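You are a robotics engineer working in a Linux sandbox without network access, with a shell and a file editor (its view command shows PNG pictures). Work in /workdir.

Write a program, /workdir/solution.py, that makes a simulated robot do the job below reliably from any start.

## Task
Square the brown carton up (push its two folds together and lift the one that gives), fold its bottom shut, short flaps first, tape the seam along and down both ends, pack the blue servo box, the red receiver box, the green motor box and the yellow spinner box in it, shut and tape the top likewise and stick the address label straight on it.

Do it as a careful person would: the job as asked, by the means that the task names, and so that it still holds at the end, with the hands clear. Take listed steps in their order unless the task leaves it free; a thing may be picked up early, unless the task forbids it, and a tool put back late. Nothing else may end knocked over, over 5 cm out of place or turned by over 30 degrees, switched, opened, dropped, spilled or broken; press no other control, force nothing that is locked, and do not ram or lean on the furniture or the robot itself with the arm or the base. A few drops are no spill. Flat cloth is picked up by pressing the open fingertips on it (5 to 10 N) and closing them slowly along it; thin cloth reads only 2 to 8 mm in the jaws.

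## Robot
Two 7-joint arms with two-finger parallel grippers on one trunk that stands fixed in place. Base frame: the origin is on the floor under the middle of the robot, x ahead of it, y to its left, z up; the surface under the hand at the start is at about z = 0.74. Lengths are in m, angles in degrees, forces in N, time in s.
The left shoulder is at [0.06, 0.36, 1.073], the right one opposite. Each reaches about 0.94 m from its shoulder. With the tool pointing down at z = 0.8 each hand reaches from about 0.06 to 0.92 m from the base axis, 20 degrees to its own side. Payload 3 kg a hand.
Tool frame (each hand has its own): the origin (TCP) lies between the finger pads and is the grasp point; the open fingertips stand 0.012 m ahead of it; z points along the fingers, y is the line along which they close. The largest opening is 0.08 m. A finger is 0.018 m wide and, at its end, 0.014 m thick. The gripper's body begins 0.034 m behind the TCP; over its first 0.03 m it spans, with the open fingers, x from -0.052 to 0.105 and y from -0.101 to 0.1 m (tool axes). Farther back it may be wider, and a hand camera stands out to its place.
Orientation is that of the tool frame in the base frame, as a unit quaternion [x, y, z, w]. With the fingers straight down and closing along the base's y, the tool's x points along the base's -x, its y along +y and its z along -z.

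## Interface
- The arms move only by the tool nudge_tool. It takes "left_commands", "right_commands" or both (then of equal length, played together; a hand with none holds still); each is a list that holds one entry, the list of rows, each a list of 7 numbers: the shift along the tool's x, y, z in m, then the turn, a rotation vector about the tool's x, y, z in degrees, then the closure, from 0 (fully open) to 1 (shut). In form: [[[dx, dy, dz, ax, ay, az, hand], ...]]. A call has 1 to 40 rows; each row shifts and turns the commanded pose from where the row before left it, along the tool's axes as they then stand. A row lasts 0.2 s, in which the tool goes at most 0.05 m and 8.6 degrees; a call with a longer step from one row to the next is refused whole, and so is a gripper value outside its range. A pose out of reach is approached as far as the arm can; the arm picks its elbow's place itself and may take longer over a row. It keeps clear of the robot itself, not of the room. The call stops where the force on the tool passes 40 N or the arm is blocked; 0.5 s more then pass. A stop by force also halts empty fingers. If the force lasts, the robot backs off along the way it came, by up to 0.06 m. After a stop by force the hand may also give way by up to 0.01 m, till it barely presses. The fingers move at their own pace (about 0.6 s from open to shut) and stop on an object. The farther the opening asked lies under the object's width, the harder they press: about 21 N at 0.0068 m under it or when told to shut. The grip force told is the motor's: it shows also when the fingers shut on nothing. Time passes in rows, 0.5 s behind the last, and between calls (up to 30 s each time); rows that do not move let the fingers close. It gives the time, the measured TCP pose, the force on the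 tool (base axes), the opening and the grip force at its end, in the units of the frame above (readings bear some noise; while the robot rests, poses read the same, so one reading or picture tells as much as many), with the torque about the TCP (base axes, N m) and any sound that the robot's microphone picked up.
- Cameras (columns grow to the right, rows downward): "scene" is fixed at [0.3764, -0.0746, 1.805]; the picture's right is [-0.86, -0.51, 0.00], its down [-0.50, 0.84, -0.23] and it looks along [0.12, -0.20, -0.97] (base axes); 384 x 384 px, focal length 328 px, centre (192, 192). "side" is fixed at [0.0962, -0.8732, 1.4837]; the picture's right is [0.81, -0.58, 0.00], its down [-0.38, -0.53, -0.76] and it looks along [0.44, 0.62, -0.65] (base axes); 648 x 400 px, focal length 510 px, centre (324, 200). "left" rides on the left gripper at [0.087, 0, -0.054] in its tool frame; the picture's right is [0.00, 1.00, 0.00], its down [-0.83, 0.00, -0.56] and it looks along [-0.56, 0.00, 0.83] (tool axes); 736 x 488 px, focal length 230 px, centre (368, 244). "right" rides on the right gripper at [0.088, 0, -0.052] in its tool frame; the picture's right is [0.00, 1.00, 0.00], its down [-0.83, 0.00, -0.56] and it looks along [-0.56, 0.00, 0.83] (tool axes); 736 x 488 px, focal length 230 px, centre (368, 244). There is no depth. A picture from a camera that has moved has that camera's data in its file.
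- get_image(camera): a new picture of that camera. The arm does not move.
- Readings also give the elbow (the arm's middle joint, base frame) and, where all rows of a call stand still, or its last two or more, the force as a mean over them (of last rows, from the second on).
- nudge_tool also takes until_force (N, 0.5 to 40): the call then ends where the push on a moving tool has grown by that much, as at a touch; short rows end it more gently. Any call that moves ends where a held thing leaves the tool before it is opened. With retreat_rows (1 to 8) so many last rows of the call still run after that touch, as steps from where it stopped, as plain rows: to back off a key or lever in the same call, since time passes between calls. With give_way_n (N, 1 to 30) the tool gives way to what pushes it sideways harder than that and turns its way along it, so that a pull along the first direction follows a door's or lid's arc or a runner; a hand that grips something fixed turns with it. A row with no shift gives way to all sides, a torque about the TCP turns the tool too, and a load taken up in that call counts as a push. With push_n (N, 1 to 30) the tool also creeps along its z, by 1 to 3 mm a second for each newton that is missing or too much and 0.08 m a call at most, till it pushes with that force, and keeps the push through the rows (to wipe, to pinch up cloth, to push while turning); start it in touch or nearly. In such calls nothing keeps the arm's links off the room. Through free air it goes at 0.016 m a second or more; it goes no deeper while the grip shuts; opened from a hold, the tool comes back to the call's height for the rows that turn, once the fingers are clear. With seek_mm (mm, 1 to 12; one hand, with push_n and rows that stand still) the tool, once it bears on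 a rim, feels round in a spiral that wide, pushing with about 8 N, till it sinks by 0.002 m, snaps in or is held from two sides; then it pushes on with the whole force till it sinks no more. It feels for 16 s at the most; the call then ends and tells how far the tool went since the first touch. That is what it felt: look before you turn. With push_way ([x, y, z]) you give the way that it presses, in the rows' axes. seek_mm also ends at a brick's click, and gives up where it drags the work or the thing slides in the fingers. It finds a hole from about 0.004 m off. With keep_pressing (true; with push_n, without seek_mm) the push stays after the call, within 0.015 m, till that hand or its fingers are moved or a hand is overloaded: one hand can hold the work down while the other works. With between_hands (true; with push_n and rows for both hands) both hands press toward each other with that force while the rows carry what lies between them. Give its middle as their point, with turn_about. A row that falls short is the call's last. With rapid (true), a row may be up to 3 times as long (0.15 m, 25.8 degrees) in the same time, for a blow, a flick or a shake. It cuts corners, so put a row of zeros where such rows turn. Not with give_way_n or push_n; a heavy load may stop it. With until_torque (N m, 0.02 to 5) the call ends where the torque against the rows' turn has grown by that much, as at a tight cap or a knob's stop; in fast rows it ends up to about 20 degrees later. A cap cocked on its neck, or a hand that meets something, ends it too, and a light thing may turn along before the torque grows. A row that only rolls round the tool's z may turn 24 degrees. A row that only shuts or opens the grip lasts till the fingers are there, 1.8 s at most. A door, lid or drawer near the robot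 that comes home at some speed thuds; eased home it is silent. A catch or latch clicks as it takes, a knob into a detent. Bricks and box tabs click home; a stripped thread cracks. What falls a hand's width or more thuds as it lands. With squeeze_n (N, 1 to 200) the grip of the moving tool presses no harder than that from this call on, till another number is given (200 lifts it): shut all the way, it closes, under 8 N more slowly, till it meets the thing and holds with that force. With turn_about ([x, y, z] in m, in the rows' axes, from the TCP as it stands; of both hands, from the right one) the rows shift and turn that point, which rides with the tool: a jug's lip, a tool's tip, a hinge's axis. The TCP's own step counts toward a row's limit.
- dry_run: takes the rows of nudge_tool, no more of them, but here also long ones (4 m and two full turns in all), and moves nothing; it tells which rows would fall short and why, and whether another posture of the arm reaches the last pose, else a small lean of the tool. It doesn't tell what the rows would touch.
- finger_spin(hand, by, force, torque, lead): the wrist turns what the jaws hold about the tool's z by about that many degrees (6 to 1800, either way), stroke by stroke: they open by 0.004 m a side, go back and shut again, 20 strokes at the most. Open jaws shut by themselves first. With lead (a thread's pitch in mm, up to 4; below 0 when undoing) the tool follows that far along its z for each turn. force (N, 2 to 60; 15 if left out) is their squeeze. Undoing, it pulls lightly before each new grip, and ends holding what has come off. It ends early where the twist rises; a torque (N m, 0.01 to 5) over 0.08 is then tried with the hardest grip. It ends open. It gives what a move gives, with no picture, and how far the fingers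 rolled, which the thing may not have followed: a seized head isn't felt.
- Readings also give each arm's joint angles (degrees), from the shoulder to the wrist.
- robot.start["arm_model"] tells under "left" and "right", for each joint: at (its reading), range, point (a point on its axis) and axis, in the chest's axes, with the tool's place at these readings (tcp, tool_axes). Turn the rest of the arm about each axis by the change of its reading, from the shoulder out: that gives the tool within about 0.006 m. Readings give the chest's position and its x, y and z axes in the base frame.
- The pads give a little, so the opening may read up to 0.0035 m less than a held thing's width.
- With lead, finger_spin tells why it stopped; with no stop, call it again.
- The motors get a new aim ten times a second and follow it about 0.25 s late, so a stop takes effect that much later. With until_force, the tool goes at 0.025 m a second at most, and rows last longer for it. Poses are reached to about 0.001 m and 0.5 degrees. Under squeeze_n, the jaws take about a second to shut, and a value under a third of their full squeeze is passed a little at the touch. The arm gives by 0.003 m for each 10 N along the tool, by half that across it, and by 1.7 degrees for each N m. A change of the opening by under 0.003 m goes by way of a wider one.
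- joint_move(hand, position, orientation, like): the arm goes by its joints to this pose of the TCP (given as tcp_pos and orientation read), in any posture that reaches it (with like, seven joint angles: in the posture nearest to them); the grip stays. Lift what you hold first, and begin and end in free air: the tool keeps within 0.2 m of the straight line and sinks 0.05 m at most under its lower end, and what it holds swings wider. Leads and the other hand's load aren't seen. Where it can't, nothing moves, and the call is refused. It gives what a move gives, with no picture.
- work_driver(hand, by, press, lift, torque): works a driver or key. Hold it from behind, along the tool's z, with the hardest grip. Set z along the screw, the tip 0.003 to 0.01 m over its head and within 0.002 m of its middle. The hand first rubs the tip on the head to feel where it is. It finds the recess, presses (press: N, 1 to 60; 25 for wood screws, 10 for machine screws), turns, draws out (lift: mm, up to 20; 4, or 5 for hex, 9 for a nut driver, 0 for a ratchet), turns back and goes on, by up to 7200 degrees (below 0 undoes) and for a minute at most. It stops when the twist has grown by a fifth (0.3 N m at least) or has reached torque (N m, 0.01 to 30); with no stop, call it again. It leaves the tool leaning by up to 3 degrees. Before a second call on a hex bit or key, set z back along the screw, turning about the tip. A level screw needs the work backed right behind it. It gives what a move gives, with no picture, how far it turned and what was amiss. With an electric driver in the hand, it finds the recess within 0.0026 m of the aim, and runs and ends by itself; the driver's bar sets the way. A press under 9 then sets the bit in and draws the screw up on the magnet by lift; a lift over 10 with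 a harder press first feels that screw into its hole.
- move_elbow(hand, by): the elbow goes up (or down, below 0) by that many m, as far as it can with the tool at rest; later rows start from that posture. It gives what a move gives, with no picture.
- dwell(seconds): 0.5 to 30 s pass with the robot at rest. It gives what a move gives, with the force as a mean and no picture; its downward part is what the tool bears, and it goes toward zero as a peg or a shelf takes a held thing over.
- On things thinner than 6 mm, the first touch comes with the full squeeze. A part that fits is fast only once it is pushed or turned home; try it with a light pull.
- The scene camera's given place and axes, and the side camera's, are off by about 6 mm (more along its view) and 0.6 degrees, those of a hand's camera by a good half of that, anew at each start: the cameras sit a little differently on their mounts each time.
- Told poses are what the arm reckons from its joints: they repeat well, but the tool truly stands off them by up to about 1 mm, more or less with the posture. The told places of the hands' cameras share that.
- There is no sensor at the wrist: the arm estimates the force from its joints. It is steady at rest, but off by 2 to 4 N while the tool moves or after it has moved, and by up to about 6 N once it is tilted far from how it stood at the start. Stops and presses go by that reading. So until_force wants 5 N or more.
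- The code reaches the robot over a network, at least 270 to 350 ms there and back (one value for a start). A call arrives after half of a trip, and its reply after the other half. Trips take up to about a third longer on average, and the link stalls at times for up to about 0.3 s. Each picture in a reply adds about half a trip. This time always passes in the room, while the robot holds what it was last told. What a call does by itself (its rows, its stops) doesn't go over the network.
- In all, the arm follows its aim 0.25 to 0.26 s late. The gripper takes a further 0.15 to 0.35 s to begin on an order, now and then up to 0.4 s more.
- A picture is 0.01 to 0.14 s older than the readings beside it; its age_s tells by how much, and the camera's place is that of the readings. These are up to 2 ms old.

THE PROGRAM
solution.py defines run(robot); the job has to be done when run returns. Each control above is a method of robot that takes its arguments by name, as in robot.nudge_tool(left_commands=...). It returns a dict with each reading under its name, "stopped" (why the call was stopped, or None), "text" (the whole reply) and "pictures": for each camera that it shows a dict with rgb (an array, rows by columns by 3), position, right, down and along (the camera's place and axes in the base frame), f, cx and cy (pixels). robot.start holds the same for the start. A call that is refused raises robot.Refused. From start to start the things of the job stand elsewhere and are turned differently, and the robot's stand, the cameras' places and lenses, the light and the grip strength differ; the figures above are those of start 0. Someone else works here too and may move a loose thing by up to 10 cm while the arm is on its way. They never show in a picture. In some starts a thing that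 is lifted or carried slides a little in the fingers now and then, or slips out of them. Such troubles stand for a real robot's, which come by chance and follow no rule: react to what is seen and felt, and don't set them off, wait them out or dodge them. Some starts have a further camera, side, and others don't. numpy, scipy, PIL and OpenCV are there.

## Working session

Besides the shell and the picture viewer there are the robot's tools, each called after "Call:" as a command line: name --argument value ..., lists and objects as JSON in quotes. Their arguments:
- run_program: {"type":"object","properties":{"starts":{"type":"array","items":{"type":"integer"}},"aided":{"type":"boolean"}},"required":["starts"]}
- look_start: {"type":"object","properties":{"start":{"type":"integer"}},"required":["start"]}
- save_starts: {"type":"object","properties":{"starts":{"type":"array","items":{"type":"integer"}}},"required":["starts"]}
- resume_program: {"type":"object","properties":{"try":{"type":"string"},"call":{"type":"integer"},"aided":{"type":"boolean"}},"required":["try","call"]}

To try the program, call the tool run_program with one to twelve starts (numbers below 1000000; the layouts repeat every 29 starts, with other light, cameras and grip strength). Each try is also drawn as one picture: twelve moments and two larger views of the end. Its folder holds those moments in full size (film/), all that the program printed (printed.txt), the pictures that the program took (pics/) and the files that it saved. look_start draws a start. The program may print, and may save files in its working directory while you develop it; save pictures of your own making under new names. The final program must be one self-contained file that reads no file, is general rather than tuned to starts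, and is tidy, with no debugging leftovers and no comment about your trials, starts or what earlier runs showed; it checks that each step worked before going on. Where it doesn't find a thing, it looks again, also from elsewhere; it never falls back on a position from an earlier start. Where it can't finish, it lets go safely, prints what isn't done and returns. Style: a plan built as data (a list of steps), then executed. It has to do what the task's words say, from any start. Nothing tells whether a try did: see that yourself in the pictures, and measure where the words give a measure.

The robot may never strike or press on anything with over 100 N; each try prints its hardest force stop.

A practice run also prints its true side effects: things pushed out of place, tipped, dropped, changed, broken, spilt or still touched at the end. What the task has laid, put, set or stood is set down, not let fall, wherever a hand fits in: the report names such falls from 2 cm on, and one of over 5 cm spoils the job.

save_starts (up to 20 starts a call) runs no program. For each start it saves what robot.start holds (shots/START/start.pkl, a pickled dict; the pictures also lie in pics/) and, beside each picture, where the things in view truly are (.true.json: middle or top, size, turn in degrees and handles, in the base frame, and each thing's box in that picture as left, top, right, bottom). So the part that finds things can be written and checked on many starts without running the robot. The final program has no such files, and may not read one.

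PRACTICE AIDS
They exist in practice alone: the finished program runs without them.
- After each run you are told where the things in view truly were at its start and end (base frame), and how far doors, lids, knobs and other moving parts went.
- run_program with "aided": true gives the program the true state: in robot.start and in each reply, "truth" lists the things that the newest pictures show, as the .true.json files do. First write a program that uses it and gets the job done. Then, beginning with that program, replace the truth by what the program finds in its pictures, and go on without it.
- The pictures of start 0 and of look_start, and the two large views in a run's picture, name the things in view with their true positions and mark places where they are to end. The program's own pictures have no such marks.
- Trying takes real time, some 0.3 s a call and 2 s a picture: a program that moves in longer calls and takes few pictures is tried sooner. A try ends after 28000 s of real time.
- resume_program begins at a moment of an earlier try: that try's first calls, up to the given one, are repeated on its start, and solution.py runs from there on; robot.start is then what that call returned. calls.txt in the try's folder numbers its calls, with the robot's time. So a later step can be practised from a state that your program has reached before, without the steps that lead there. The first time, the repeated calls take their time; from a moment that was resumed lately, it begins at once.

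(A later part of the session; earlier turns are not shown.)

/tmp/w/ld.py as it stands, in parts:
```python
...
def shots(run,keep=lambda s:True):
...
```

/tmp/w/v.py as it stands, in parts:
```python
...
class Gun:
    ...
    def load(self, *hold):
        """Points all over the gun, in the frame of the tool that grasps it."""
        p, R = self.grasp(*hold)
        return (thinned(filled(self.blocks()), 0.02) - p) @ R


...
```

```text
While trying to make room: stopped in row 1 (right hand): the force on the tool passed its limit at 41 N (the readings are from after the stop); the commanded pose is now the measured one
The carton is packed, taped and labelled.

start 138: the program ran to its end; ended at 1234 s after 461 calls; force stops 0; side effects: none; picture: runs/091_start138/film.png
truly, at the start (base frame, m): blue servo box middle [0.544, -0.061, 0.754], turned 167.0 degrees; brown carton inside top [0.42, -0.252, 0.818], turned -83.0 degrees; red receiver box middle [0.429, 0.011, 0.752], turned 91.0 degrees; green motor box middle [0.685, 0.008, 0.76], turned -169.0 degrees; yellow spinner box middle [0.798, 0.001, 0.758], turned -84.0 degrees; address label middle [0.737, -0.141, 0.815], turned -86.0 degrees; grey sock middle [0.705, 0.126, 0.771], its own corners (two of the hem, then the upper outer ends) [[0.659, 0.146, 0.743], [0.695, 0.106, 0.754], [0.713, 0.134, 0.741], [0.73, 0.181, 0.742]], the middle of its top edge [0.713, 0.139, 0.83], 22% lying open; brown carton back wall middle [0.482, -0.396, 0.751], turned to 178.0 degrees (shut 90.0, open 0.0); brown carton back bottom flap middle [0.394, -0.406, 0.751], turned to 0.0 degrees (shut 90.0, open 0.0); brown carton right wall middle [0.485, -0.426, 0.744], turned to 2.0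 degrees (shut 90.0, open 0.0); brown carton right bottom flap middle [0.401, -0.436, 0.744], turned to -0.0 degrees (shut 90.0, open 0.0); grey sock middle [0.561, 0.13, 0.769], its own corners (two of the hem, then the upper outer ends) [[0.535, 0.095, 0.745], [0.59, 0.147, 0.749], [0.548, 0.166, 0.75], [0.593, 0.171, 0.75]], the middle of its top edge [0.559, 0.091, 0.775], 21% lying open; brown carton back top flap middle [0.57, -0.385, 0.751], turned to 0.0 degrees (shut 90.0, open 0.0); brown carton right top flap middle [0.57, -0.416, 0.744], turned to -0.0 degrees (shut 90.0, open 0.0); label feeder middle [0.763, -0.14, 0.777], turned -86.0 degrees; brown carton front bottom flap middle [0.376, -0.258, 0.742], turned to 0.0 degrees (shut 90.0, open 0.0)
truly, at the end (base frame, m): brown carton middle [0.513, -0.236, 0.792], turned 6.0 degrees; blue servo box middle [0.515, -0.279, 0.758], turned 6.0 degrees; brown carton inside top [0.52, -0.313, 0.748], turned 6.0 degrees; red receiver box middle [0.519, -0.344, 0.759], turned 96.0 degrees; green motor box middle [0.518, -0.342, 0.791], turned -174.0 degrees; yellow spinner box middle [0.515, -0.284, 0.789], turned 6.0 degrees; address label middle [0.519, -0.275, 0.845], turned 95.0 degrees; red tape gun middle [0.558, -0.621, 0.769], turned 1.0 degrees; brown carton back top flap middle [0.518, -0.352, 0.843], turned to 90.0 degrees (shut 90.0, open 0.0); brown carton back wall middle [0.521, -0.39, 0.792], turned to 87.6 degrees (shut 90.0, open 0.0); yellow polishing cloth middle [0.383, 0.151, 0.763], its own corners [[0.462, 0.175, 0.743], [0.442, 0.101, 0.75], [0.401, 0.096, 0.741], [0.357, 0.234, 0.742]], 22% lying open; brown carton left top flap middle [0.449, -0.322, 0.839], turned to 90.0 degrees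 (shut 90.0, open 0.0); brown carton left wall middle [0.411, -0.324, 0.792], turned to 92.4 degrees (shut 90.0, open 0.0); brown carton right top flap middle [0.585, -0.305, 0.839], turned to 90.0 degrees (shut 90.0, open 0.0); brown carton front top flap middle [0.516, -0.275, 0.843], turned to 90.3 degrees (shut 90.0, open 0.0); red terry cloth middle [0.627, 0.304, 0.76], its own corners [[0.617, 0.329, 0.743], [0.731, 0.328, 0.743], [0.74, 0.3, 0.743], [0.544, 0.37, 0.743]], 26% lying open
truly, parts that move: brown carton back wall turns from 90 (shut) to 0 (open) degrees: 178 at the start, 45 to 178 on the way, 87.6 at the end; brown carton back bottom flap turns from 90 (shut) to 0 (open) degrees: 0 at the start, 0 to 90.3 on the way, 90 at the end; brown carton right wall turns from 90 (shut) to 0 (open) degrees: 2 at the start, 2 to 135 on the way, 92.4 at the end; brown carton right bottom flap turns from 90 (shut) to 0 (open) degrees: -0 at the start, -0 to 152.1 on the way, 89.7 at the end; brown carton back top flap turns from 90 (shut) to 0 (open) degrees: 0 at the start, -121.2 to 90.3 on the way, 90 at the end; brown carton right top flap turns from 90 (shut) to 0 (open) degrees: -0 at the start, -24.2 to 150.5 on the way, 90 at the end; brown carton front bottom flap turns from 90 (shut) to 0 (open) degrees: 0 at the start, 0 to 90.3 on the way, 90 at the end; brown carton left top flap turns from 90 (shut) to 0 (open) degrees: 0 at the start, -77.8 to 148.3 on the way, 90 at the end
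While trying to fold the top's short flaps: right hand out of reach, approached as far as the arm can: row 1 (row 1: the arm would meet the robot's body; short by 0.019 m and 0.0 degrees)
The carton is packed, taped and labelled.

start 119: the program ran to its end; ended at 1055 s after 423 calls; force stops 0; side effects: none; picture: runs/091_start119/film.png
truly, at the start (base frame, m): brown carton middle [0.533, -0.408, 0.742], turned -81.0 degrees; blue servo box middle [0.564, -0.119, 0.754], turned -90.0 degrees; brown carton inside top [0.488, -0.416, 0.818], turned -81.0 degrees; red receiver box middle [0.469, -0.09, 0.752], turned -98.0 degrees; green motor box middle [0.561, -0.216, 0.76], turned -92.0 degrees; yellow spinner box middle [0.681, -0.257, 0.758], turned 176.0 degrees; address label middle [0.764, -0.154, 0.815], turned -104.0 degrees; brown carton left bottom flap middle [0.444, -0.392, 0.748], turned to 0.0 degrees (shut 90.0, open 0.0); brown carton front bottom flap middle [0.445, -0.423, 0.742], turned to 0.0 degrees (shut 90.0, open 0.0); grey sock middle [0.561, 0.03, 0.769], its own corners (two of the hem, then the upper outer ends) [[0.535, -0.005, 0.745], [0.59, 0.047, 0.749], [0.548, 0.066, 0.75], [0.593, 0.071, 0.75]], the middle of its top edge [0.559, -0.009, 0.775], 21% lying open; brown carton back bottom flap middle [0.469, -0.571, 0.751], turned to 0.0 degrees (shut 90.0, open 0.0); brown carton left wall middle [0.528, -0.379, 0.748], turned to 2.0 degrees (shut 90.0, open 0.0); grey sock middle [0.705, 0.026, 0.771], its own corners (two of the hem, then the upper outer ends) [[0.659, 0.046, 0.743], [0.695, 0.006, 0.754], [0.713, 0.034, 0.741], [0.73, 0.081, 0.742]], the middle of its top edge [0.713, 0.039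, 0.83], 22% lying open; brown carton right bottom flap middle [0.477, -0.6, 0.744], turned to -0.0 degrees (shut 90.0, open 0.0); brown carton back wall middle [0.556, -0.556, 0.751], turned to 178.0 degrees (shut 90.0, open 0.0); brown carton right wall middle [0.561, -0.586, 0.744], turned to 2.0 degrees (shut 90.0, open 0.0)
truly, at the end (base frame, m): brown carton middle [0.526, -0.231, 0.866], turned -177.0 degrees; blue servo box middle [0.677, -0.073, 0.754], turned -90.0 degrees; brown carton inside top [0.53, -0.308, 0.911], turned -177.0 degrees; red receiver box middle [0.469, -0.09, 0.752], turned -98.0 degrees; green motor box middle [0.393, -0.708, 0.76], turned -90.0 degrees; yellow spinner box middle [0.704, -0.708, 0.758], turned 91.0 degrees; address label middle [0.764, -0.154, 0.815], turned -104.0 degrees; brown carton back bottom flap middle [0.538, -0.353, 0.94], turned to 53.3 degrees (shut 90.0, open 0.0); brown carton back wall middle [0.54, -0.384, 0.866], turned to 87.9 degrees (shut 90.0, open 0.0); brown carton right bottom flap middle [0.464, -0.31, 0.913], turned to 89.9 degrees (shut 90.0, open 0.0); brown carton right wall middle [0.426, -0.314, 0.866], turned to 92.1 degrees (shut 90.0, open 0.0); brown carton left bottom flap middle [0.601, -0.305, 0.914], turned to 89.0 degrees (shut 90.0, open 0.0); brown carton front bottom flap middle [0.527, -0.262, 0.94], turned to 53.3 degrees (shut 90.0, open 0.0); brown carton back top flap middle [0.54, -0.384, 0.778], turned to 0.2 degrees (shut 90.0, open 0.0); brown carton left wall middle [0.639, -0.302, 0.866], turned to 92.1 degrees (shut 90.0, open 0.0); brown carton right top flap middle [0.426, -0.314, 0.782], turned to -0.0 degrees (shut 90.0, open 0.0)
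truly, parts that move: brown carton left bottom flap turns from 90 (shut) to 0 (open) degrees: 0 at the start, 0 to 150.9 on the way, 89 at the end; brown carton front bottom flap turns from 90 (shut) to 0 (open) degrees: 0 at the start, 0 to 90.3 on the way, 53.3 at the end; brown carton back bottom flap turns from 90 (shut) to 0 (open) degrees: 0 at the start, 0 to 90.3 on the way, 53.3 at the end; brown carton left wall turns from 90 (shut) to 0 (open) degrees: 2 at the start, 2 to 135 on the way, 92.1 at the end; brown carton right bottom flap turns from 90 (shut) to 0 (open) degrees: -0 at the start, -0 to 152.6 on the way, 89.9 at the end; brown carton back wall turns from 90 (shut) to 0 (open) degrees: 178 at the start, 45 to 178 on the way, 87.9 at the end; brown carton right wall turns from 90 (shut) to 0 (open) degrees: 2 at the start, 2 to 135 on the way, 92.1 at the end; brown carton back top flap turns from 90 (shut) to 0 (open) degrees: 0 at the start, -0.1 to 0.7 on the way, 0.2 at the end
While trying to tape the bottom: stopped in row 9 (right hand): the held thing left the tool; the commanded pose is now the measured one
While trying to tape the bottom: the tape gun isn't where it was
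While trying to tape the bottom: the tape gun isn't where it was
While trying to tape the bottom: the tape gun isn't where it was
While trying to tape the bottom: the tape gun isn't where it was
While trying to tape the bottom: the tape gun isn't where it was
While trying to tape the bottom: the tape gun isn't where it was
Not done: tape the bottom; have the tape gun back in its place; turn the carton over; spread the top's long flaps; spread the top's short flaps; pack the blue servo box; pack the red receiver box; pack the green motor box; pack the yellow spinner box; fold the top's short flaps; fold the top's long flaps; tape the top; take the label; stick the label on; press it on; leave the tape gun in its place; clear the hands

start 143: the program ran to its end; ended at 1222 s after 465 calls; force stops 0; side effects: none; picture: runs/091_start143/film.png
truly, at the start (base frame, m): brown carton middle [0.507, -0.287, 0.742], turned -83.0 degrees; blue servo box middle [0.55, -0.107, 0.754], turned 169.0 degrees; brown carton inside top [0.463, -0.292, 0.818], turned -83.0 degrees; red receiver box middle [0.779, 0.005, 0.752], turned 6.0 degrees; green motor box middle [0.655, -0.074, 0.76], turned -168.0 degrees; yellow spinner box middle [0.458, -0.037, 0.758], turned -170.0 degrees; address label middle [0.774, -0.12, 0.815], turned -97.0 degrees; brown carton back wall middle [0.524, -0.435, 0.751], turned to 178.0 degrees (shut 90.0, open 0.0); brown carton back top flap middle [0.612, -0.425, 0.751], turned to 0.0 degrees (shut 90.0, open 0.0); brown carton right wall middle [0.528, -0.466, 0.744], turned to 2.0 degrees (shut 90.0, open 0.0); brown carton back bottom flap middle [0.436, -0.446, 0.751], turned to 0.0 degrees (shut 90.0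, open 0.0); brown carton right bottom flap middle [0.443, -0.475, 0.744], turned to -0.0 degrees (shut 90.0, open 0.0); brown carton front top flap middle [0.595, -0.276, 0.742], turned to 0.0 degrees (shut 90.0, open 0.0); brown carton left wall middle [0.504, -0.257, 0.748], turned to 2.0 degrees (shut 90.0, open 0.0); grey sock middle [0.561, 0.13, 0.769], its own corners (two of the hem, then the upper outer ends) [[0.535, 0.095, 0.745], [0.59, 0.147, 0.749], [0.548, 0.166, 0.75], [0.593, 0.171, 0.75]], the middle of its top edge [0.559, 0.091, 0.775], 21% lying open; brown carton left top flap middle [0.588, -0.247, 0.748], turned to 0.0 degrees (shut 90.0, open 0.0)
truly, at the end (base frame, m): brown carton middle [0.521, -0.251, 0.793], turned 2.0 degrees; blue servo box middle [0.517, -0.291, 0.758], turned 3.0 degrees; brown carton inside top [0.524, -0.328, 0.748], turned 2.0 degrees; yellow spinner box middle [0.518, -0.293, 0.79], turned 3.0 degrees; address label middle [0.525, -0.293, 0.846], turned 92.0 degrees; red tape gun middle [0.566, -0.617, 0.769], turned -4.0 degrees; brown carton back top flap middle [0.52, -0.367, 0.843], turned to 90.0 degrees (shut 90.0, open 0.0); brown carton back wall middle [0.521, -0.405, 0.792], turned to 87.6 degrees (shut 90.0, open 0.0); brown carton left top flap middle [0.453, -0.333, 0.839], turned to 90.3 degrees (shut 90.0, open 0.0); yellow polishing cloth middle [0.383, 0.151, 0.763], its own corners [[0.462, 0.175, 0.743], [0.442, 0.101, 0.75], [0.401, 0.096, 0.741], [0.357, 0.234, 0.742]], 22% lying open; brown carton right top flap middle [0.59, -0.324, 0.839], turned to 90.0 degrees (shut 90.0, open 0.0); brown carton left wall middle [0.414, -0.333, 0.792], turned to 92.4 degrees (shut 90.0, open 0.0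); brown carton front top flap middle [0.523, -0.289, 0.843], turned to 90.3 degrees (shut 90.0, open 0.0); red terry cloth middle [0.627, 0.304, 0.76], its own corners [[0.617, 0.329, 0.743], [0.731, 0.328, 0.743], [0.74, 0.3, 0.743], [0.544, 0.37, 0.743]], 26% lying open; brown carton back bottom flap middle [0.52, -0.367, 0.742], turned to 89.9 degrees (shut 90.0, open 0.0); grey sock middle [0.561, 0.13, 0.769], its own corners (two of the hem, then the upper outer ends) [[0.535, 0.095, 0.745], [0.59, 0.147, 0.749], [0.548, 0.166, 0.75], [0.593, 0.171, 0.75]], the middle of its top edge [0.559, 0.091, 0.775], 21% lying open
truly, parts that move: brown carton back wall turns from 90 (shut) to 0 (open) degrees: 178 at the start, 45 to 178 on the way, 87.6 at the end; brown carton back top flap turns from 90 (shut) to 0 (open) degrees: 0 at the start, -120.9 to 90.3 on the way, 90 at the end; brown carton right wall turns from 90 (shut) to 0 (open) degrees: 2 at the start, 2 to 135 on the way, 92.4 at the end; brown carton back bottom flap turns from 90 (shut) to 0 (open) degrees: 0 at the start, 0 to 90.3 on the way, 89.9 at the end; brown carton right bottom flap turns from 90 (shut) to 0 (open) degrees: -0 at the start, -0 to 151.6 on the way, 89.7 at the end; brown carton front top flap turns from 90 (shut) to 0 (open) degrees: 0 at the start, -124.2 to 90.3 on the way, 90.3 at the end; brown carton left wall turns from 90 (shut) to 0 (open) degrees: 2 at the start, 2 to 135 on the way, 92.4 at the end; brown carton left top flap turns from 90 (shut) to 0 (open) degrees: 0 at the start, -73.6 to 153 on the way, 90.3 at the end
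While trying to fold the top's short flaps: right hand out of reach, approached as far as the arm can: row 2 (row 2: the arm would meet the robot's body; short by 0.009 m and 0.0 degrees)
The carton is packed, taped and labelled.

start 131: the program ran to its end; ended at 1178 s after 447 calls; force stops 0; side effects: none; picture: runs/091_start131/film.png
truly, at the start (base frame, m): brown carton middle [0.533, -0.306, 0.742], turned -68.0 degrees; blue servo box middle [0.482, -0.072, 0.754], turned 104.0 degrees; brown carton inside top [0.492, -0.323, 0.818], turned -68.0 degrees; red receiver box middle [0.403, 0.028, 0.752], turned 22.0 degrees; green motor box middle [0.663, -0.072, 0.76], turned 156.0 degrees; yellow spinner box middle [0.57, -0.01, 0.758], turned 27.0 degrees; address label middle [0.771, -0.064, 0.815], turned -110.0 degrees; brown carton front bottom flap middle [0.451, -0.34, 0.742], turned to 0.0 degrees (shut 90.0, open 0.0); brown carton left bottom flap middle [0.443, -0.311, 0.748], turned to 0.0 degrees (shut 90.0, open 0.0); brown carton back bottom flap middle [0.508, -0.479, 0.751], turned to 0.0 degrees (shut 90.0, open 0.0); grey sock middle [0.705, 0.126, 0.771], its own corners (two of the hem, then the upper outer ends) [[0.659, 0.146, 0.743], [0.695, 0.106, 0.754], [0.713, 0.134, 0.741], [0.73, 0.181, 0.742]], the middle of its top edge [0.713, 0.139, 0.83], 22% lying open; grey sock middle [0.561, 0.13, 0.769], its own corners (two of the hem, then the upper outer ends) [[0.535, 0.095, 0.745], [0.59, 0.147, 0.749], [0.548, 0.166, 0.75], [0.593, 0.171, 0.75]], the middle of its top edge [0.559, 0.091, 0.775], 21% lying open; label feeder middle [0.796, -0.073, 0.777], turned -110.0 degrees; brown carton left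 wall middle [0.522, -0.278, 0.748], turned to 2.0 degrees (shut 90.0, open 0.0); brown carton back wall middle [0.59, -0.445, 0.751], turned to 178.0 degrees (shut 90.0, open 0.0); brown carton left top flap middle [0.6, -0.246, 0.748], turned to 0.0 degrees (shut 90.0, open 0.0)
truly, at the end (base frame, m): brown carton middle [0.513, -0.237, 0.793], turned 6.0 degrees; blue servo box middle [0.513, -0.276, 0.758], turned 6.0 degrees; brown carton inside top [0.522, -0.313, 0.748], turned 6.0 degrees; red receiver box middle [0.519, -0.351, 0.755], turned 7.0 degrees; green motor box middle [0.52, -0.348, 0.787], turned 88.0 degrees; yellow spinner box middle [0.515, -0.282, 0.79], turned -174.0 degrees; address label middle [0.518, -0.274, 0.845], turned 96.0 degrees; red tape gun middle [0.57, -0.659, 0.769], turned -14.0 degrees; brown carton back top flap middle [0.519, -0.352, 0.843], turned to 90.0 degrees (shut 90.0, open 0.0); brown carton back wall middle [0.523, -0.39, 0.792], turned to 87.6 degrees (shut 90.0, open 0.0); yellow polishing cloth middle [0.383, 0.151, 0.763], its own corners [[0.462, 0.175, 0.743], [0.442, 0.101, 0.75], [0.401, 0.096, 0.741], [0.357, 0.234, 0.742]], 22% lying open; brown carton left top flap middle [0.45, -0.322, 0.838], turned to 91.2 degrees (shut 90.0, open 0.0); brown carton left wall middle [0.412, -0.325, 0.792], turned to 92.4 degrees (shut 90.0, open 0.0); brown carton right top flap middle [0.587, -0.304, 0.839], turned to 89.9 degrees (shut 90.0, open 0.0); brown carton front top flap middle [0.517, -0.275, 0.843], turned to 90.2 degrees (shut 90.0, open 0.0); red terry cloth middle [0.627, 0.304, 0.76], its own corners [[0.617, 0.329, 0.743], [0.731, 0.328, 0.743], [0.74, 0.3, 0.743], [0.544, 0.37, 0.743]], 26%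 lying open
truly, parts that move: brown carton front bottom flap turns from 90 (shut) to 0 (open) degrees: 0 at the start, -0.1 to 90.3 on the way, 89.9 at the end; brown carton left bottom flap turns from 90 (shut) to 0 (open) degrees: 0 at the start, 0 to 150.1 on the way, 89.7 at the end; brown carton back bottom flap turns from 90 (shut) to 0 (open) degrees: 0 at the start, 0 to 90.3 on the way, 89.9 at the end; brown carton left wall turns from 90 (shut) to 0 (open) degrees: 2 at the start, 2 to 135 on the way, 92.4 at the end; brown carton back wall turns from 90 (shut) to 0 (open) degrees: 178 at the start, 45 to 178 on the way, 87.6 at the end; brown carton left top flap turns from 90 (shut) to 0 (open) degrees: 0 at the start, -77.5 to 154.4 on the way, 91.2 at the end; brown carton back top flap turns from 90 (shut) to 0 (open) degrees: 0 at the start, -120.9 to 90.3 on the way, 90 at the end; brown carton right bottom flap turns from 90 (shut) to 0 (open) degrees: -0 at the start, -0 to 151.4 on the way, 89.7 at the end
While trying to bring the flat carton into reach: the flat carton didn't follow the fingers
The carton is packed, taped and labelled.

start 129: the program ran to its end; ended at 967 s after 387 calls; force stops 0; side effects: none; picture: runs/091_start129/film.png
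truly, at the start (base frame, m): brown carton middle [0.542, -0.271, 0.742], turned -77.0 degrees; blue servo box middle [0.468, -0.104, 0.754], turned 26.0 degrees; brown carton inside top [0.499, -0.281, 0.818], turned -77.0 degrees; red receiver box middle [0.43, -0.005, 0.752], turned 84.0 degrees; green motor box middle [0.549, -0.094, 0.76], turned 3.0 degrees; yellow spinner box middle [0.688, 0.023, 0.758], turned -78.0 degrees; address label middle [0.699, -0.089, 0.815], turned -120.0 degrees; yellow polishing cloth middle [0.383, 0.151, 0.763], its own corners [[0.462, 0.175, 0.743], [0.442, 0.101, 0.75], [0.401, 0.096, 0.741], [0.357, 0.234, 0.742]], 22% lying open; brown carton left bottom flap middle [0.453, -0.262, 0.748], turned to 0.0 degrees (shut 90.0, open 0.0); brown carton front bottom flap middle [0.456, -0.292, 0.742], turned to 0.0 degrees (shut 90.0, open 0.0); brown carton back bottom flap middle [0.491, -0.438, 0.751], turned to 0.0 degrees (shut 90.0, open 0.0); grey sock middle [0.561, 0.13, 0.769], its own corners (two of the hem, then the upper outer ends) [[0.535, 0.095, 0.745], [0.59, 0.147, 0.749], [0.548, 0.166, 0.75], [0.593, 0.171, 0.75]], the middle of its top edge [0.559, 0.091, 0.775], 21% lying open; brown carton right bottom flap middle [0.501, -0.466, 0.744], turned to -0.0 degrees (shut 90.0, open 0.0); brown carton left wall middle [0.535, -0.242, 0.748], turned to 2.0 degrees (shut 90.0, open 0.0); brown carton back wall middle [0.577, -0.417, 0.751], turned to 178.0 degrees (shut 90.0, open 0.0); brown carton right wall middle [0.584, -0.446, 0.744], turned to 2.0 degrees (shut 90.0, open 0.0)
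truly, at the end (base frame, m): brown carton middle [0.581, -0.242, 0.866], turned -156.0 degrees; blue servo box middle [0.624, -0.013, 0.754], turned -3.0 degrees; brown carton inside top [0.613, -0.312, 0.911], turned -156.0 degrees; red receiver box middle [0.43, -0.005, 0.752], turned 84.0 degrees; green motor box middle [0.768, -0.229, 0.76], turned 0.0 degrees; yellow spinner box middle [0.708, 0.032, 0.758], turned -91.0 degrees; address label middle [0.699, -0.089, 0.815], turned -120.0 degrees; brown carton right bottom flap middle [0.552, -0.338, 0.913], turned to 90.0 degrees (shut 90.0, open 0.0); brown carton right wall middle [0.518, -0.355, 0.866], turned to 92.4 degrees (shut 90.0, open 0.0); red tape gun middle [0.606, -0.632, 0.769], turned 21.0 degrees; brown carton back bottom flap middle [0.634, -0.345, 0.917], turned to 90.1 degrees (shut 90.0, open 0.0); brown carton back wall middle [0.65, -0.379, 0.866], turned to 87.6 degrees (shut 90.0, open 0.0); yellow polishing cloth middle [0.383, 0.151, 0.763], its own corners [[0.462, 0.175, 0.743], [0.442, 0.101, 0.75], [0.401, 0.096, 0.741], [0.357, 0.234, 0.742]], 22% lying open; brown carton front bottom flap middle [0.597, -0.277, 0.917], turned to 90.3 degrees (shut 90.0, open 0.0); brown carton right top flap middle [0.518, -0.355, 0.782], turned to -0.0 degrees (shut 90.0, open 0.0); red terry cloth middle [0.627, 0.304, 0.76], its own corners [[0.617, 0.329, 0.743], [0.731, 0.328, 0.743], [0.74, 0.3, 0.743], [0.544, 0.37, 0.743]], 26% lying open
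truly, parts that move: brown carton left bottom flap turns from 90 (shut) to 0 (open) degrees: 0 at the start, 0 to 150.1 on the way, 90 at the end; brown carton front bottom flap turns from 90 (shut) to 0 (open) degrees: 0 at the start, 0 to 90.3 on the way, 90.3 at the end; brown carton back bottom flap turns from 90 (shut) to 0 (open) degrees: 0 at the start, 0 to 90.3 on the way, 90.1 at the end; brown carton right bottom flap turns from 90 (shut) to 0 (open) degrees: -0 at the start, -0 to 150.5 on the way, 90 at the end; brown carton left wall turns from 90 (shut) to 0 (open) degrees: 2 at the start, 2 to 135 on the way, 92.4 at the end; brown carton back wall turns from 90 (shut) to 0 (open) degrees: 178 at the start, 45 to 178 on the way, 87.6 at the end; brown carton right wall turns from 90 (shut) to 0 (open) degrees: 2 at the start, 2 to 135 on the way, 92.4 at the end; brown carton back top flap turns from 90 (shut) to 0 (open) degrees: 0 at the start, 0 to 1.5 on the way, 1.2 at the end
While trying to bring the flat carton into reach: the flat carton didn't follow the fingers
While trying to tape the bottom: the tape doesn't cover the seam and both ends
While trying to tape the bottom: the carton isn't found
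While trying to find the things again: the carton isn't found
While trying to find the things again: the carton isn't found
While trying to find the things again: the carton isn't found
While trying to find the things again: the carton isn't found
While trying to find the things again: the carton isn't found
Not done: tape the bottom; have the tape gun back in its place; turn the carton over; spread the top's long flaps; spread the top's short flaps; pack the blue servo box; pack the red receiver box; pack the green motor box; pack the yellow spinner box; fold the top's short flaps; fold the top's long flaps; tape the top; take the label; stick the label on; press it on; leave the tape gun in its place; clear the hands
```

```bash
cd /tmp/w; ./c 091 130 1 14 60 230
```

```text
[124] nudge hold_shut:1914 t337 |L 500,-310,934 F-3,0,8 w24.0 ## Fb=90 
[125] nudge hold_shut:1915 t338 |R 630,-343,960 F2,2,-0 w0.0 ## Ft=2 
[126] nudge hold_shut:1917 t342 |R 600,-436,1080 F1,2,2 w80.0
   FIT card 560,-312 5.2 q0.61 d -2,-1 1.5
[128] nudge grip_gun:1829 t347 |R 450,-620,1100 F2,2,0 w80.0
[129] joint grip_gun:1829 t350 |L 500,-311,934 F-2,-0,8 w24.0 |R 450,-620,1100 F1,0,1 w80.0 ## C[545,-237,866 y-174 t90] 
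[130] nudge grip_gun:1832 t354 |R 504,-725,937 F1,-0,2 w56.0
   FIT gun 692,-760 -1.1 q0.62 d 1,0 -0.4
[132] nudge home_in:1491 t356 |R 505,-723,837 F1,0,-1 w56.0
   FIT gun 692,-760 -1.1 q0.55 d -1,-1 0.0
[134] nudge home_in:1491 t360 |R 505,-724,777 F1,1,2 w56.0
[135] nudge grip_gun:1835 t362 |R 505,-723,778 F1,2,5 w21.8 ## gun[553,-707,769 y-1 t0] 
[136] get_i tape:1931 ## gun[552,-707,769 y-1 t0] 
[137] nudge carry_gun:1859 t367 |R 611,-553,921 F0,4,2 w0.0 STOP stopped in row 20 (right hand): the held thing left the tool ## Bb=88 Fb=88 gun[626,-595,769 y-15 t0] 
   TROUBLE Trouble('stopped in row 20 (right hand): the held thing left the tool')
   peak 13 
==== 99 find the things again after call 137 cpu 36
[138] nudge let_go:2026 t369 |L 499,-311,936 F-4,1,7 w24.2 |R 610,-554,921 F2,3,2 w0.0
[139] nudge draw_off:2019 t371 |L 489,-304,970 F-4,1,2 w24.0 ## C[542,-238,866 y-175 t90] Bb=53 Fb=56 Lb=89 Rb=89 
[140] nudge draw_off:2020 t376 |L 351,350,1099 F-0,1,1 w24.0
[141] joint draw_off:2020 t378 |L 350,350,1100 F-2,1,0 w24.0 |R 610,-554,921 F-0,1,2 w0.0
[142] nudge draw_off:2017 t379 |R 610,-554,921 F1,2,2 w12.0
[143] nudge draw_off:2019 t380 |R 612,-568,957 F-1,4,1 w12.0 ## Fb=53 
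[144] nudge draw_off:2020 t384 |R 449,-621,1099 F2,1,0 w12.0
[145] joint draw_off:2020 t386 |L 350,350,1100 F-2,2,0 w24.0 |R 450,-620,1100 F1,-0,0 w12.0
[146] nudge see_carton:1465 t392 |L 516,-201,1053 F-4,2,-1 w79.9 |R 605,-422,1054 F1,2,2 w80.0 ## Ft=1 
[149] nudge see_carton:1465 t397 |L 569,-158,1130 F-4,4,-2 w79.9 |R 530,-444,1129 F2,3,2 w80.0
   SEE 549,-313 y4.3 a85,84,54,59 sk0 q0.59 err -1.1,1.2 y-0.7 true 89,89,53,53
[152] nudge take_stock:1431 t403 |L 535,-1,1098 F-3,2,-0 w79.9 |R 522,-500,1088 F3,1,-1 w80.0
[155] nudge take_stock:1431 t408 |L 500,17,1008 F-4,3,-0 w79.9 |R 530,-573,1005 F1,2,0 w80.0
[158] nudge take_stock:1431 t412 |L 630,23,999 F-2,1,-1 w79.9 |R 648,-568,996 F0,1,-2 w80.0
[161] nudge take_stock:1431 t416 |L 660,39,1073 F-4,0,-0 w79.9 |R 581,-571,1070 F1,2,1 w80.0
   STOCK front 0.352 mat 0.076 leaflet 0.824 carton 549,-313,4 gun 750,-679,-15 [0.    0.    0.769] feeder 751,-132,-2 blue 707,35,90 h28 z740 red 419,-16,-4 h24 z740 green 663,-39,91 h40 z740 yellow 581,-9,-1 h36 z740
   peak 8 
==== 9 tape the bottom after call 163 cpu 40
[164] nudge fetch_gun:1897 t425 |L 349,350,1099 F-3,0,1 w79.9
[165] joint fetch_gun:1897 t426 |L 350,350,1100 F-3,1,1 w79.9 |R 581,-571,1070 F2,2,1 w80.0
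[166] nudge grip_gun:1829 t431 |R 451,-620,1100 F2,2,-2 w80.0
[167] joint grip_gun:1829 t434 |L 350,350,1100 F-3,1,0 w79.9 |R 450,-619,1100 F1,2,0 w80.0
[168] nudge grip_gun:1832 t437 |R 577,-600,938 F-1,1,-1 w56.0
   FIT gun 750,-678 -14.5 q0.60 d 0,1 0.1
[170] nudge home_in:1491 t440 |R 577,-599,838 F-0,1,0 w56.0
   FIT gun 749,-679 -14.8 q0.56 d -1,-1 -0.2
[172] nudge home_in:1491 t443 |R 577,-599,777 F1,2,1 w56.0
[173] nudge grip_gun:1835 t446 |R 577,-599,777 F1,1,0 w21.8
[174] nudge carry_gun:1859 t451 |R 505,-724,807 F2,0,-5 w21.8 ## gun[552,-708,799 y-1 t0] 
[175] nudge lay_gun:1867 t453 |R 505,-724,777 F1,0,-7 w21.8 ## gun[552,-708,769 y-1 t0] 
[176] nudge leave_gun:1846 t455 |R 506,-725,778 F2,2,-1 w55.9 ## gun[553,-708,769 y-1 t0] 
[177] nudge leave_gun:1848 t458 |R 505,-724,926 F0,3,-1 w55.9
[178] nudge shut_long_flaps:1729 t466 |L 608,-233,1057 F-5,2,-0 w0.0 |R 619,-384,1057 F1,2,1 w0.0
   FIT card 547,-312 3.5 q0.66 d -3,1 -0.8
[181] nudge shut_long_flaps:1731 t471 |L 612,-270,934 F-5,4,7 w0.0 |R 617,-347,934 F-1,0,11 w0.0 ## Bb=90 Fb=90 Lb=90 Rb=90 
[182] nudge hold_shut:1911 t472 |L 612,-269,940 F-4,3,3 w0.0 ## Bt=1 Fb=80 
[183] nudge hold_shut:1913 t475 |L 487,-314,941 F-2,1,2 w24.0 ## C[539,-238,866 y-175 t90] Fb=83 
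[184] nudge hold_shut:1914 t477 |L 487,-314,934 F-4,4,9 w24.0 ## Fb=90 
[185] nudge hold_shut:1915 t478 |R 616,-345,959 F0,2,1 w0.0 ## C[539,-239,866 y-175 t90] 
[186] nudge hold_shut:1917 t481 |R 588,-439,1080 F0,1,-1 w80.0
   FIT card 547,-314 4.7 q0.82 d -2,-1 0.4
[188] nudge grip_gun:1829 t487 |R 450,-620,1100 F0,1,1 w80.0
[189] joint grip_gun:1829 t488 |L 487,-315,933 F-3,3,9 w24.0 |R 450,-620,1101 F0,2,-0 w80.0
[190] nudge grip_gun:1832 t492 |R 505,-724,938 F-0,1,-1 w56.0
   FIT gun 693,-760 -1.0 q0.66 d 1,0 0.0
[192] nudge home_in:1491 t494 |R 507,-724,837 F0,2,-0 w56.0
   FIT gun 692,-761 -1.3 q0.57 d -1,-1 -0.3
[194] nudge home_in:1491 t498 |R 506,-724,777 F1,1,-0 w56.0
[195] nudge grip_gun:1835 t500 |R 505,-724,777 F2,1,1 w21.8
[197] nudge carry_gun:1859 t506 |R 631,-515,971 F2,3,-2 w21.8 ## gun[674,-526,945 y-40 t45] 
[198] nudge carry_gun:1859 t511 |R 758,-306,1139 F-1,3,-1 w21.8 ## gun[765,-297,1089 y-174 t90] 
[200] nudge tape:1933 t514 |R 776,-304,1029 F-1,3,-3 w21.8 ## gun[773,-296,979 y-175 t90] 
[202] nudge tape:1933 t520 |R 761,-304,1051 F3,5,-0 w22.6 <heard: rip, rip> ## C[539,-240,866 y-175 t90] gun[761,-295,1000 y-177 t90] 
[203] nudge tape:1933 t525 |R 760,-304,1074 F6,3,1 w22.6 <heard: rip> ## C[538,-240,866 y-176 t90] gun[760,-296,1023 y-177 t90] 
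[205] nudge tape:1933 t533 |R 697,-308,1116 F-0,5,6 w21.8 <heard: rip> ## C[539,-240,866 y-176 t90] gun[709,-299,1066 y-177 t90] 
[206] get_i tape:1933 ## gun[709,-299,1067 y-176 t90] 
[207] nudge tape:1933 t535 |R 684,-310,1118 F1,1,9 w21.8 ## gun[698,-301,1069 y178 t90] 
[209] nudge tape:1933 t538 |R 651,-312,1121 F2,3,5 w21.8 <heard: rip> ## gun[668,-302,1072 y21 t90] 
```

View /workdir/runs/091_start130/film.png

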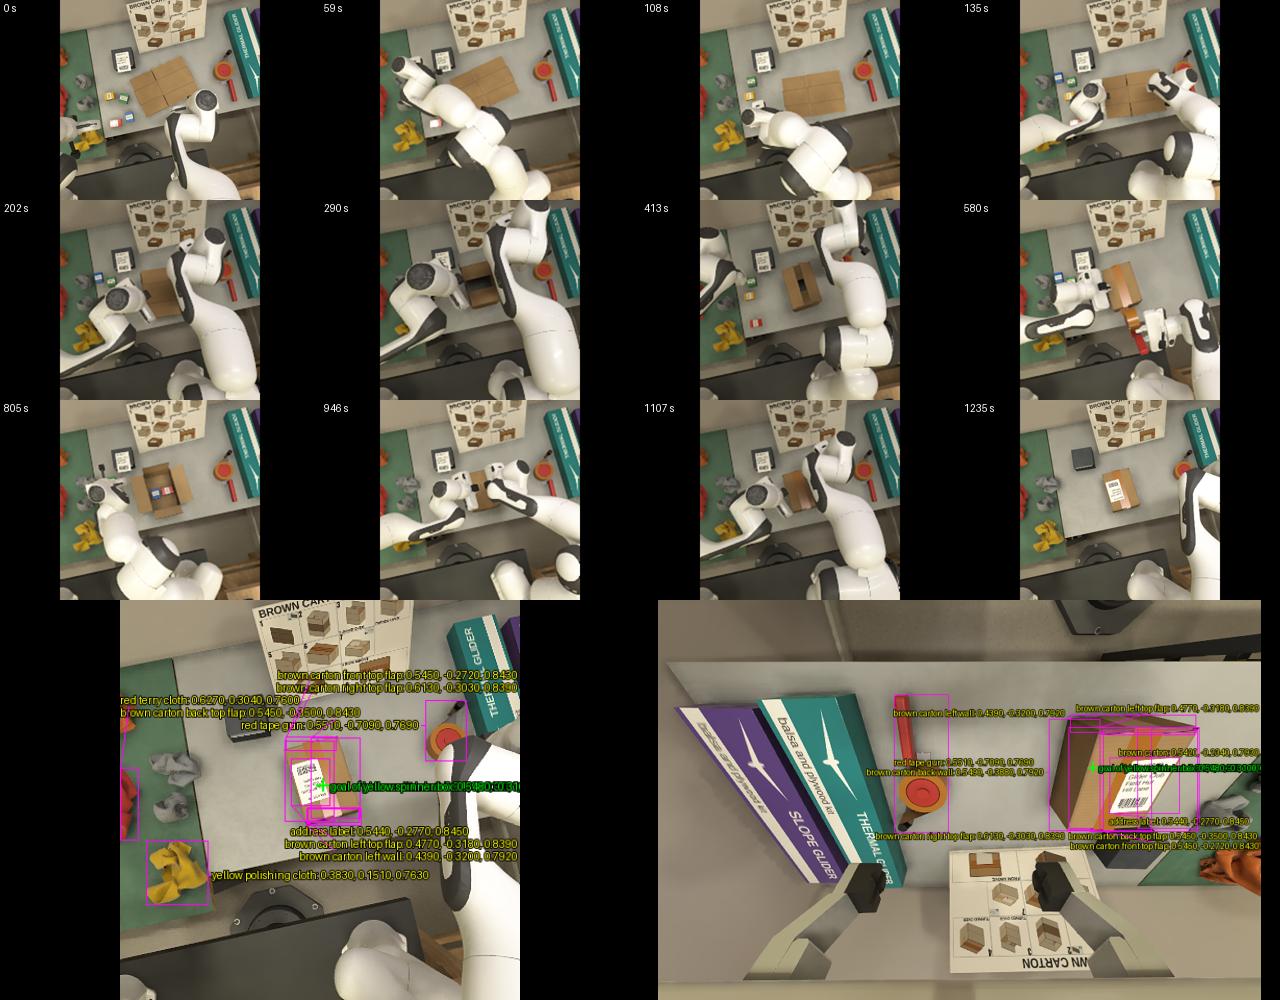

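```bash
cd /tmp/w; cat > k1.py <<'EOF'
import pickle,sys,glob,numpy as np
for r in sys.argv[1:]:
  for d in sorted(glob.glob(f"/workdir/runs/{r.replace(':','_start')}*")):
    D=pickle.load(open(d+'/shots.pkl','rb')); seen=[]; out=[]
    for s in D['shots']:
        for t in s['truth'] or []:
            if 'sock' in t['name'] or 'cloth' in t['name']:
                c=np.array(t['centre'])
                near=[k for k in seen if k[0]==t['name'] and np.linalg.norm(k[1]-c)<0.004]
                if not near:
                    old=[k for k in seen if k[0]==t['name'] and np.linalg.norm(k[1]-c)<0.09]
                    if old or len(sys.argv)==2: out.append(f"[{s['n']} {s['who']}] {t['name']} {np.round(c*1000)}")
                    seen.append((t['name'],c))
    print(d[-12:],*out,sep='\n   ')
EOF
python3 k1.py 091:130; grep -nE "pick|set_down|home_in|bring|====" /workdir/runs/091_start130/log.txt | awk -F'##' '{print $1}' | grep -A14 -E "==== (1|14) " | cut -c1-170
```

```text
091_start130
   [2 take_stock:1431] grey sock [561. 130. 769.]
   [2 take_stock:1431] grey sock [705. 126. 771.]
   [5 take_stock:1431] yellow polishing cloth [383. 151. 763.]
   [50 check_box:1544] red terry cloth [627. 304. 760.]
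   [299 home_in:1488] grey sock [689. 103. 760.]
8:==== 1 make room after call 12 cpu 10
9:[13] nudge pick:1500 t41 |L 350,349,1100 F-2,2,1 w80.0 q-2,-50,3,157,2,73,-0 |R 557,-79,854 F-1,1,1 w77.0 q16,27,15,116,-17,48,-21 
11:[15] nudge home_in:1491 t43 |R 552,-86,808 F-1,1,1 w77.0 q16,31,14,117,-19,43,-19
13:[17] nudge home_in:1491 t45 |R 549,-90,778 F-0,2,1 w77.0 q17,34,13,117,-20,40,-19
14:[18] nudge pick:1503 t47 |R 549,-90,778 F-0,1,-1 w54.6 q17,34,13,117,-20,40,-19 
15:[19] nudge pick:1507 t48 |R 552,-84,823 F0,-0,-3 w54.6 q16,30,15,117,-18,45,-21 
16:[20] nudge bring:1513 t52 |R 664,-39,823 F0,2,-0 w54.6 q17,46,16,89,-24,54,-46 
17:[21] nudge set_down:1519 t53 |R 664,-38,804 F0,2,-2 w54.6 q18,48,15,88,-25,53,-45 
18:[22] nudge set_down:1520 t55 |R 664,-38,778 F1,0,1 w54.6 q18,51,14,87,-26,51,-45 
19:[23] nudge set_down:1522 t57 |R 664,-38,777 F-1,1,-0 w66.6 q18,51,14,87,-26,51,-45
20:[24] nudge set_down:1524 t59 |R 663,-38,837 F1,1,-1 w66.6 q17,44,16,89,-24,56,-46
23:==== 2 bring the flat carton into reach after call 25 cpu 20
34:[38] nudge pick:1500 t102 |L 350,350,1100 F-4,3,0 w80.0 q-3,-50,4,157,4,74,-1 |R 438,-88,841 F0,2,-1 w79.6 q6,16,30,139,-28,36,-33
36:[40] nudge home_in:1491 t103 |R 436,-95,797 F0,0,-0 w79.6 q9,22,25,138,-36,32,-27
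38:[42] nudge home_in:1491 t106 |R 437,-100,767 F-0,2,0 w79.6 q11,27,22,137,-40,29,-24
--
267:==== 14 pack the blue servo box after call 281 cpu 47
268:[282] nudge pick:1500 t740 |L 350,350,1100 F-5,2,-0 w80.0 q-9,-51,9,157,8,74,-5 |R 707,51,839 F1,-0,0 w80.0 q41,64,-13,51,2,72,-56
270:[284] nudge home_in:1491 t742 |R 706,43,796 F-1,-1,0 w80.0 q41,67,-13,53,2,68,-56
272:[286] nudge home_in:1491 t744 |R 706,36,766 F1,1,1 w80.0 q40,69,-12,53,2,65,-55
273:[287] nudge pick:1503 t746 |R 706,36,766 F1,0,0 w58.2 q40,69,-12,53,2,65,-55 
274:[288] nudge pick:1507 t748 |R 706,44,811 F-1,0,0 w58.2 q41,66,-12,53,2,69,-55 
275:[289] nudge bring:1513 t756 |R 540,-281,1000 F1,2,2 w58.2 q43,-6,-39,136,24,51,74 
279:[292] nudge set_down:1519 t760 |R 541,-283,803 F1,2,2 w58.2 q39,26,-32,134,63,41,41 
280:[293] nudge set_down:1520 t762 |R 541,-282,777 F-0,1,3 w58.2 q39,30,-31,132,67,41,38 STOP stopped in row 6 (right hand): the force on the tool changed by as much as w
281:[294] nudge set_down:1522 t764 |R 541,-282,777 F1,1,2 w70.2 q39,30,-31,132,67,41,38 
282:[295] nudge set_down:1524 t765 |R 542,-282,836 F1,1,-0 w70.2 q42,21,-36,135,57,42,46
286:==== 15 pack the red receiver box after call 297 cpu 47
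287:[298] nudge pick:1500 t776 |L 349,350,1100 F-3,3,-0 w80.0 q-9,-51,9,157,8,74,-5 |R 421,12,832 F1,-1,-1 w64.2 q68,27,-19,120,-6,53,-33
289:[300] nudge home_in:1491 t778 |R 417,-5,790 F2,2,1 w64.2 q67,30,-18,123,-6,46,-32
291:[302] nudge home_in:1491 t780 |R 417,-18,763 F-0,1,-0 w64.2 q66,33,-18,124,-5,42,-32
```

```bash
cd /tmp/w; python3 k1.py 086 088 089 091
```

```text
/086_start61
/086_start62
/086_start66
/086_start70
/086_start73
/086_start75
/086_start77
/086_start80
   [68 check_box:1525] grey sock [703. 122. 769.]
/086_start83
/086_start85
088_start104
/088_start87
/088_start88
/088_start89
/088_start92
/088_start93
/088_start94
/088_start96
/088_start97
/088_start98
089_start100
089_start101
089_start103
089_start105
089_start107
089_start108
089_start110
089_start111
089_start113
089_start115
091_start119
091_start129
   [63 check_box:1544] grey sock [695. 111. 760.]
091_start130
   [299 home_in:1488] grey sock [689. 103. 760.]
091_start131
091_start132
091_start137
091_start138
091_start139
091_start142
091_start143
```

```bash
cd /tmp/w; ./c 091 119 1 8 48 200
```

```text
   FIT gun 715,-871 -10.7 q0.52 d 1,2 0.2
[145] nudge home_in:1491 t384 |R 537,-804,838 F-2,0,-0 w56.0
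   FIT gun 716,-872 -10.7 q0.39 d 1,-1 0.0
[147] nudge home_in:1491 t388 |R 538,-804,777 F-1,1,1 w56.0
[148] nudge grip_gun:1835 t390 |R 538,-804,777 F-2,1,1 w22.0
[150] nudge carry_gun:1859 t396 |R 639,-566,965 F0,-1,-4 w22.0 ## gun[677,-577,942 y-43 t43] 
[151] nudge carry_gun:1859 t402 |R 752,-302,1139 F1,-1,-3 w22.0 ## gun[759,-294,1094 y-174 t90] 
[153] nudge tape:1933 t405 |R 769,-299,1032 F1,-0,-0 w0.0 STOP stopped in row 9 (right hand): the held thing left the tool ## Bb=88 Fb=88 Ft=1 
   TROUBLE Trouble('stopped in row 9 (right hand): the held thing left the tool')
   peak 10 
==== 99 find the things again after call 153 cpu 38
[154] nudge let_go:2026 t407 |L 480,-316,936 F-0,0,5 w24.1 |R 769,-299,1032 F1,-0,-0 w0.0
[155] nudge draw_off:2019 t408 |L 469,-308,970 F-1,1,2 w24.1 ## C[523,-236,866 y-176 t90] Bb=60 Fb=58 Ft=2 Lb=89 
[156] nudge draw_off:2020 t414 |L 350,350,1098 F-2,1,-1 w24.1 ## Bb=53 Fb=53 gun[904,-405,768 y154 t179] 
[157] joint draw_off:2020 t415 |L 350,351,1100 F-2,1,-1 w24.1 |R 769,-299,1032 F1,-1,1 w0.0
[158] nudge draw_off:2017 t416 |R 769,-299,1032 F2,-1,1 w11.9
[159] nudge draw_off:2019 t418 |R 771,-324,1046 F2,0,0 w11.9
[160] nudge draw_off:2020 t423 |R 451,-621,1100 F-0,-0,-2 w11.9
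[161] joint draw_off:2020 t425 |L 350,350,1100 F-2,0,0 w24.1 |R 450,-620,1100 F-0,0,-1 w11.9
[162] nudge see_carton:1465 t431 |L 498,-202,1053 F-1,-1,-1 w80.1 |R 587,-424,1053 F-2,0,-0 w79.8
   SEE 530,-315 y4.3 a90,76,54,52 sk1 q0.67 err -0.9,-2.4 y0.3 true 90,89,53,53
[165] nudge take_stock:1431 t438 |L 534,-1,1098 F-1,0,-1 w80.1 |R 522,-499,1089 F0,-1,0 w79.8
[168] nudge take_stock:1431 t442 |L 499,17,1008 F0,1,0 w80.1 |R 529,-573,1005 F-2,-0,0 w79.8
[171] nudge take_stock:1431 t446 |L 629,24,999 F-1,0,-1 w80.1 |R 648,-567,996 F0,-0,0 w79.8
[174] nudge take_stock:1431 t450 |L 659,40,1074 F-1,1,-1 w80.1 |R 580,-571,1071 F0,-1,-1 w79.8
[177] nudge look_over:1413 t458 |L 349,349,1099 F-0,0,-1 w80.1 |R 763,-464,1024 F1,-0,-0 w79.8
[179] nudge look_over:1413 t462 |L 349,349,1100 F-1,-0,-2 w80.1 |R 762,-419,1023 F0,0,-1 w79.8
   STOCK front 0.350 mat -0.032 leaflet 0.768 carton 530,-315,4 gun 716,-872,-11 [0.    0.    0.769] feeder 764,-155,-14 blue 678,-74,90 h28 z740 red 469,-91,82 h24 z740 green 393,-710,269 h40 z740 ye
   peak 5 
==== 9 tape the bottom after call 180 cpu 45
[181] nudge shut_long_flaps:1729 t476 |L 589,-234,1056 F-1,0,1 w0.0 |R 601,-386,1058 F0,-1,0 w0.0
   FIT card 528,-311 4.3 q0.63 d -2,4 0.0
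[184] nudge shut_long_flaps:1731 t481 |L 592,-272,934 F-2,3,8 w0.0 |R 598,-349,934 F-3,-3,9 w0.0 ## C[524,-237,866 y-176 t90] Bb=90 Bt=1 Bw=89 Fb=90 Ft=1 Lb=90 Lw=91 
[185] nudge hold_shut:1911 t482 |L 592,-272,940 F-1,3,4 w0.0 ## Fb=81 
[186] nudge hold_shut:1913 t485 |L 467,-315,941 F2,0,3 w24.1 ## C[521,-237,866 y-176 t90] Bw=88 Fb=83 Lw=92 
[187] nudge hold_shut:1914 t487 |L 467,-316,934 F-0,3,10 w24.1 ## Fb=90 
[188] nudge hold_shut:1915 t488 |R 597,-347,959 F-0,2,-1 w0.0 ## C[521,-238,866 y-176 t90] 
[189] nudge hold_shut:1917 t491 |R 568,-440,1080 F-2,0,-2 w79.8
   FIT card 529,-313 4.7 q0.73 d -2,2 0.4
[191] nudge grip_gun:1829 t497 |R 450,-620,1101 F0,-0,-1 w79.8
[192] joint grip_gun:1829 t499 |L 467,-316,934 F0,0,9 w24.1 |R 450,-620,1100 F-2,0,-0 w79.8
[193] nudge grip_gun:1832 t503 |R 538,-805,938 F-1,0,0 w55.6
   FIT gun 716,-872 -10.7 q0.00 d 0,0 0.0
   TROUBLE Trouble("the tape gun isn't where it was")
   peak 11 
==== 99 find the things again after call 194 cpu 48
[195] nudge let_go:2026 t505 |L 467,-317,934 F0,2,9 w24.1 |R 538,-805,937 F-1,0,-0 w55.6
[196] nudge draw_off:2019 t507 |L 457,-308,965 F-1,1,2 w24.1 ## C[516,-235,866 y-176 t90] Bb=66 Fb=63 Ft=2 Lb=89 
[197] nudge draw_off:2019 t508 |R 538,-805,977 F-1,0,-3 w55.6
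[198] nudge draw_off:2020 t514 |L 350,350,1099 F-1,-0,0 w24.1 ## Bb=53 
[199] joint draw_off:2020 t516 |L 350,350,1100 F-1,-0,-1 w24.1 |R 538,-805,977 F0,1,-1 w55.6
[200] nudge draw_off:2020 t520 |R 450,-620,1100 F-0,1,-2 w55.6 ## Bt=0 Fb=53 
[201] joint draw_off:2020 t522 |L 350,350,1100 F-2,0,-1 w24.1 |R 450,-620,1100 F0,-0,-2 w55.6
[202] nudge see_carton:1465 t527 |L 486,-204,1054 F-0,1,-0 w79.8 |R 575,-426,1054 F-0,-1,1 w79.8
   SEE 522,-313 y2.8 a89,33,54,53 sk2 q0.61 err -1.0,-1.8 y-1.2 true 90,89,53,53
[205] nudge take_stock:1431 t534 |L 535,0,1098 F-1,0,-1 w79.8 |R 520,-500,1088 F0,1,-1 w79.8
[208] nudge take_stock:1431 t538 |L 500,18,1008 F-1,0,-0 w79.8 |R 528,-573,1005 F-1,1,-1 w79.8
```

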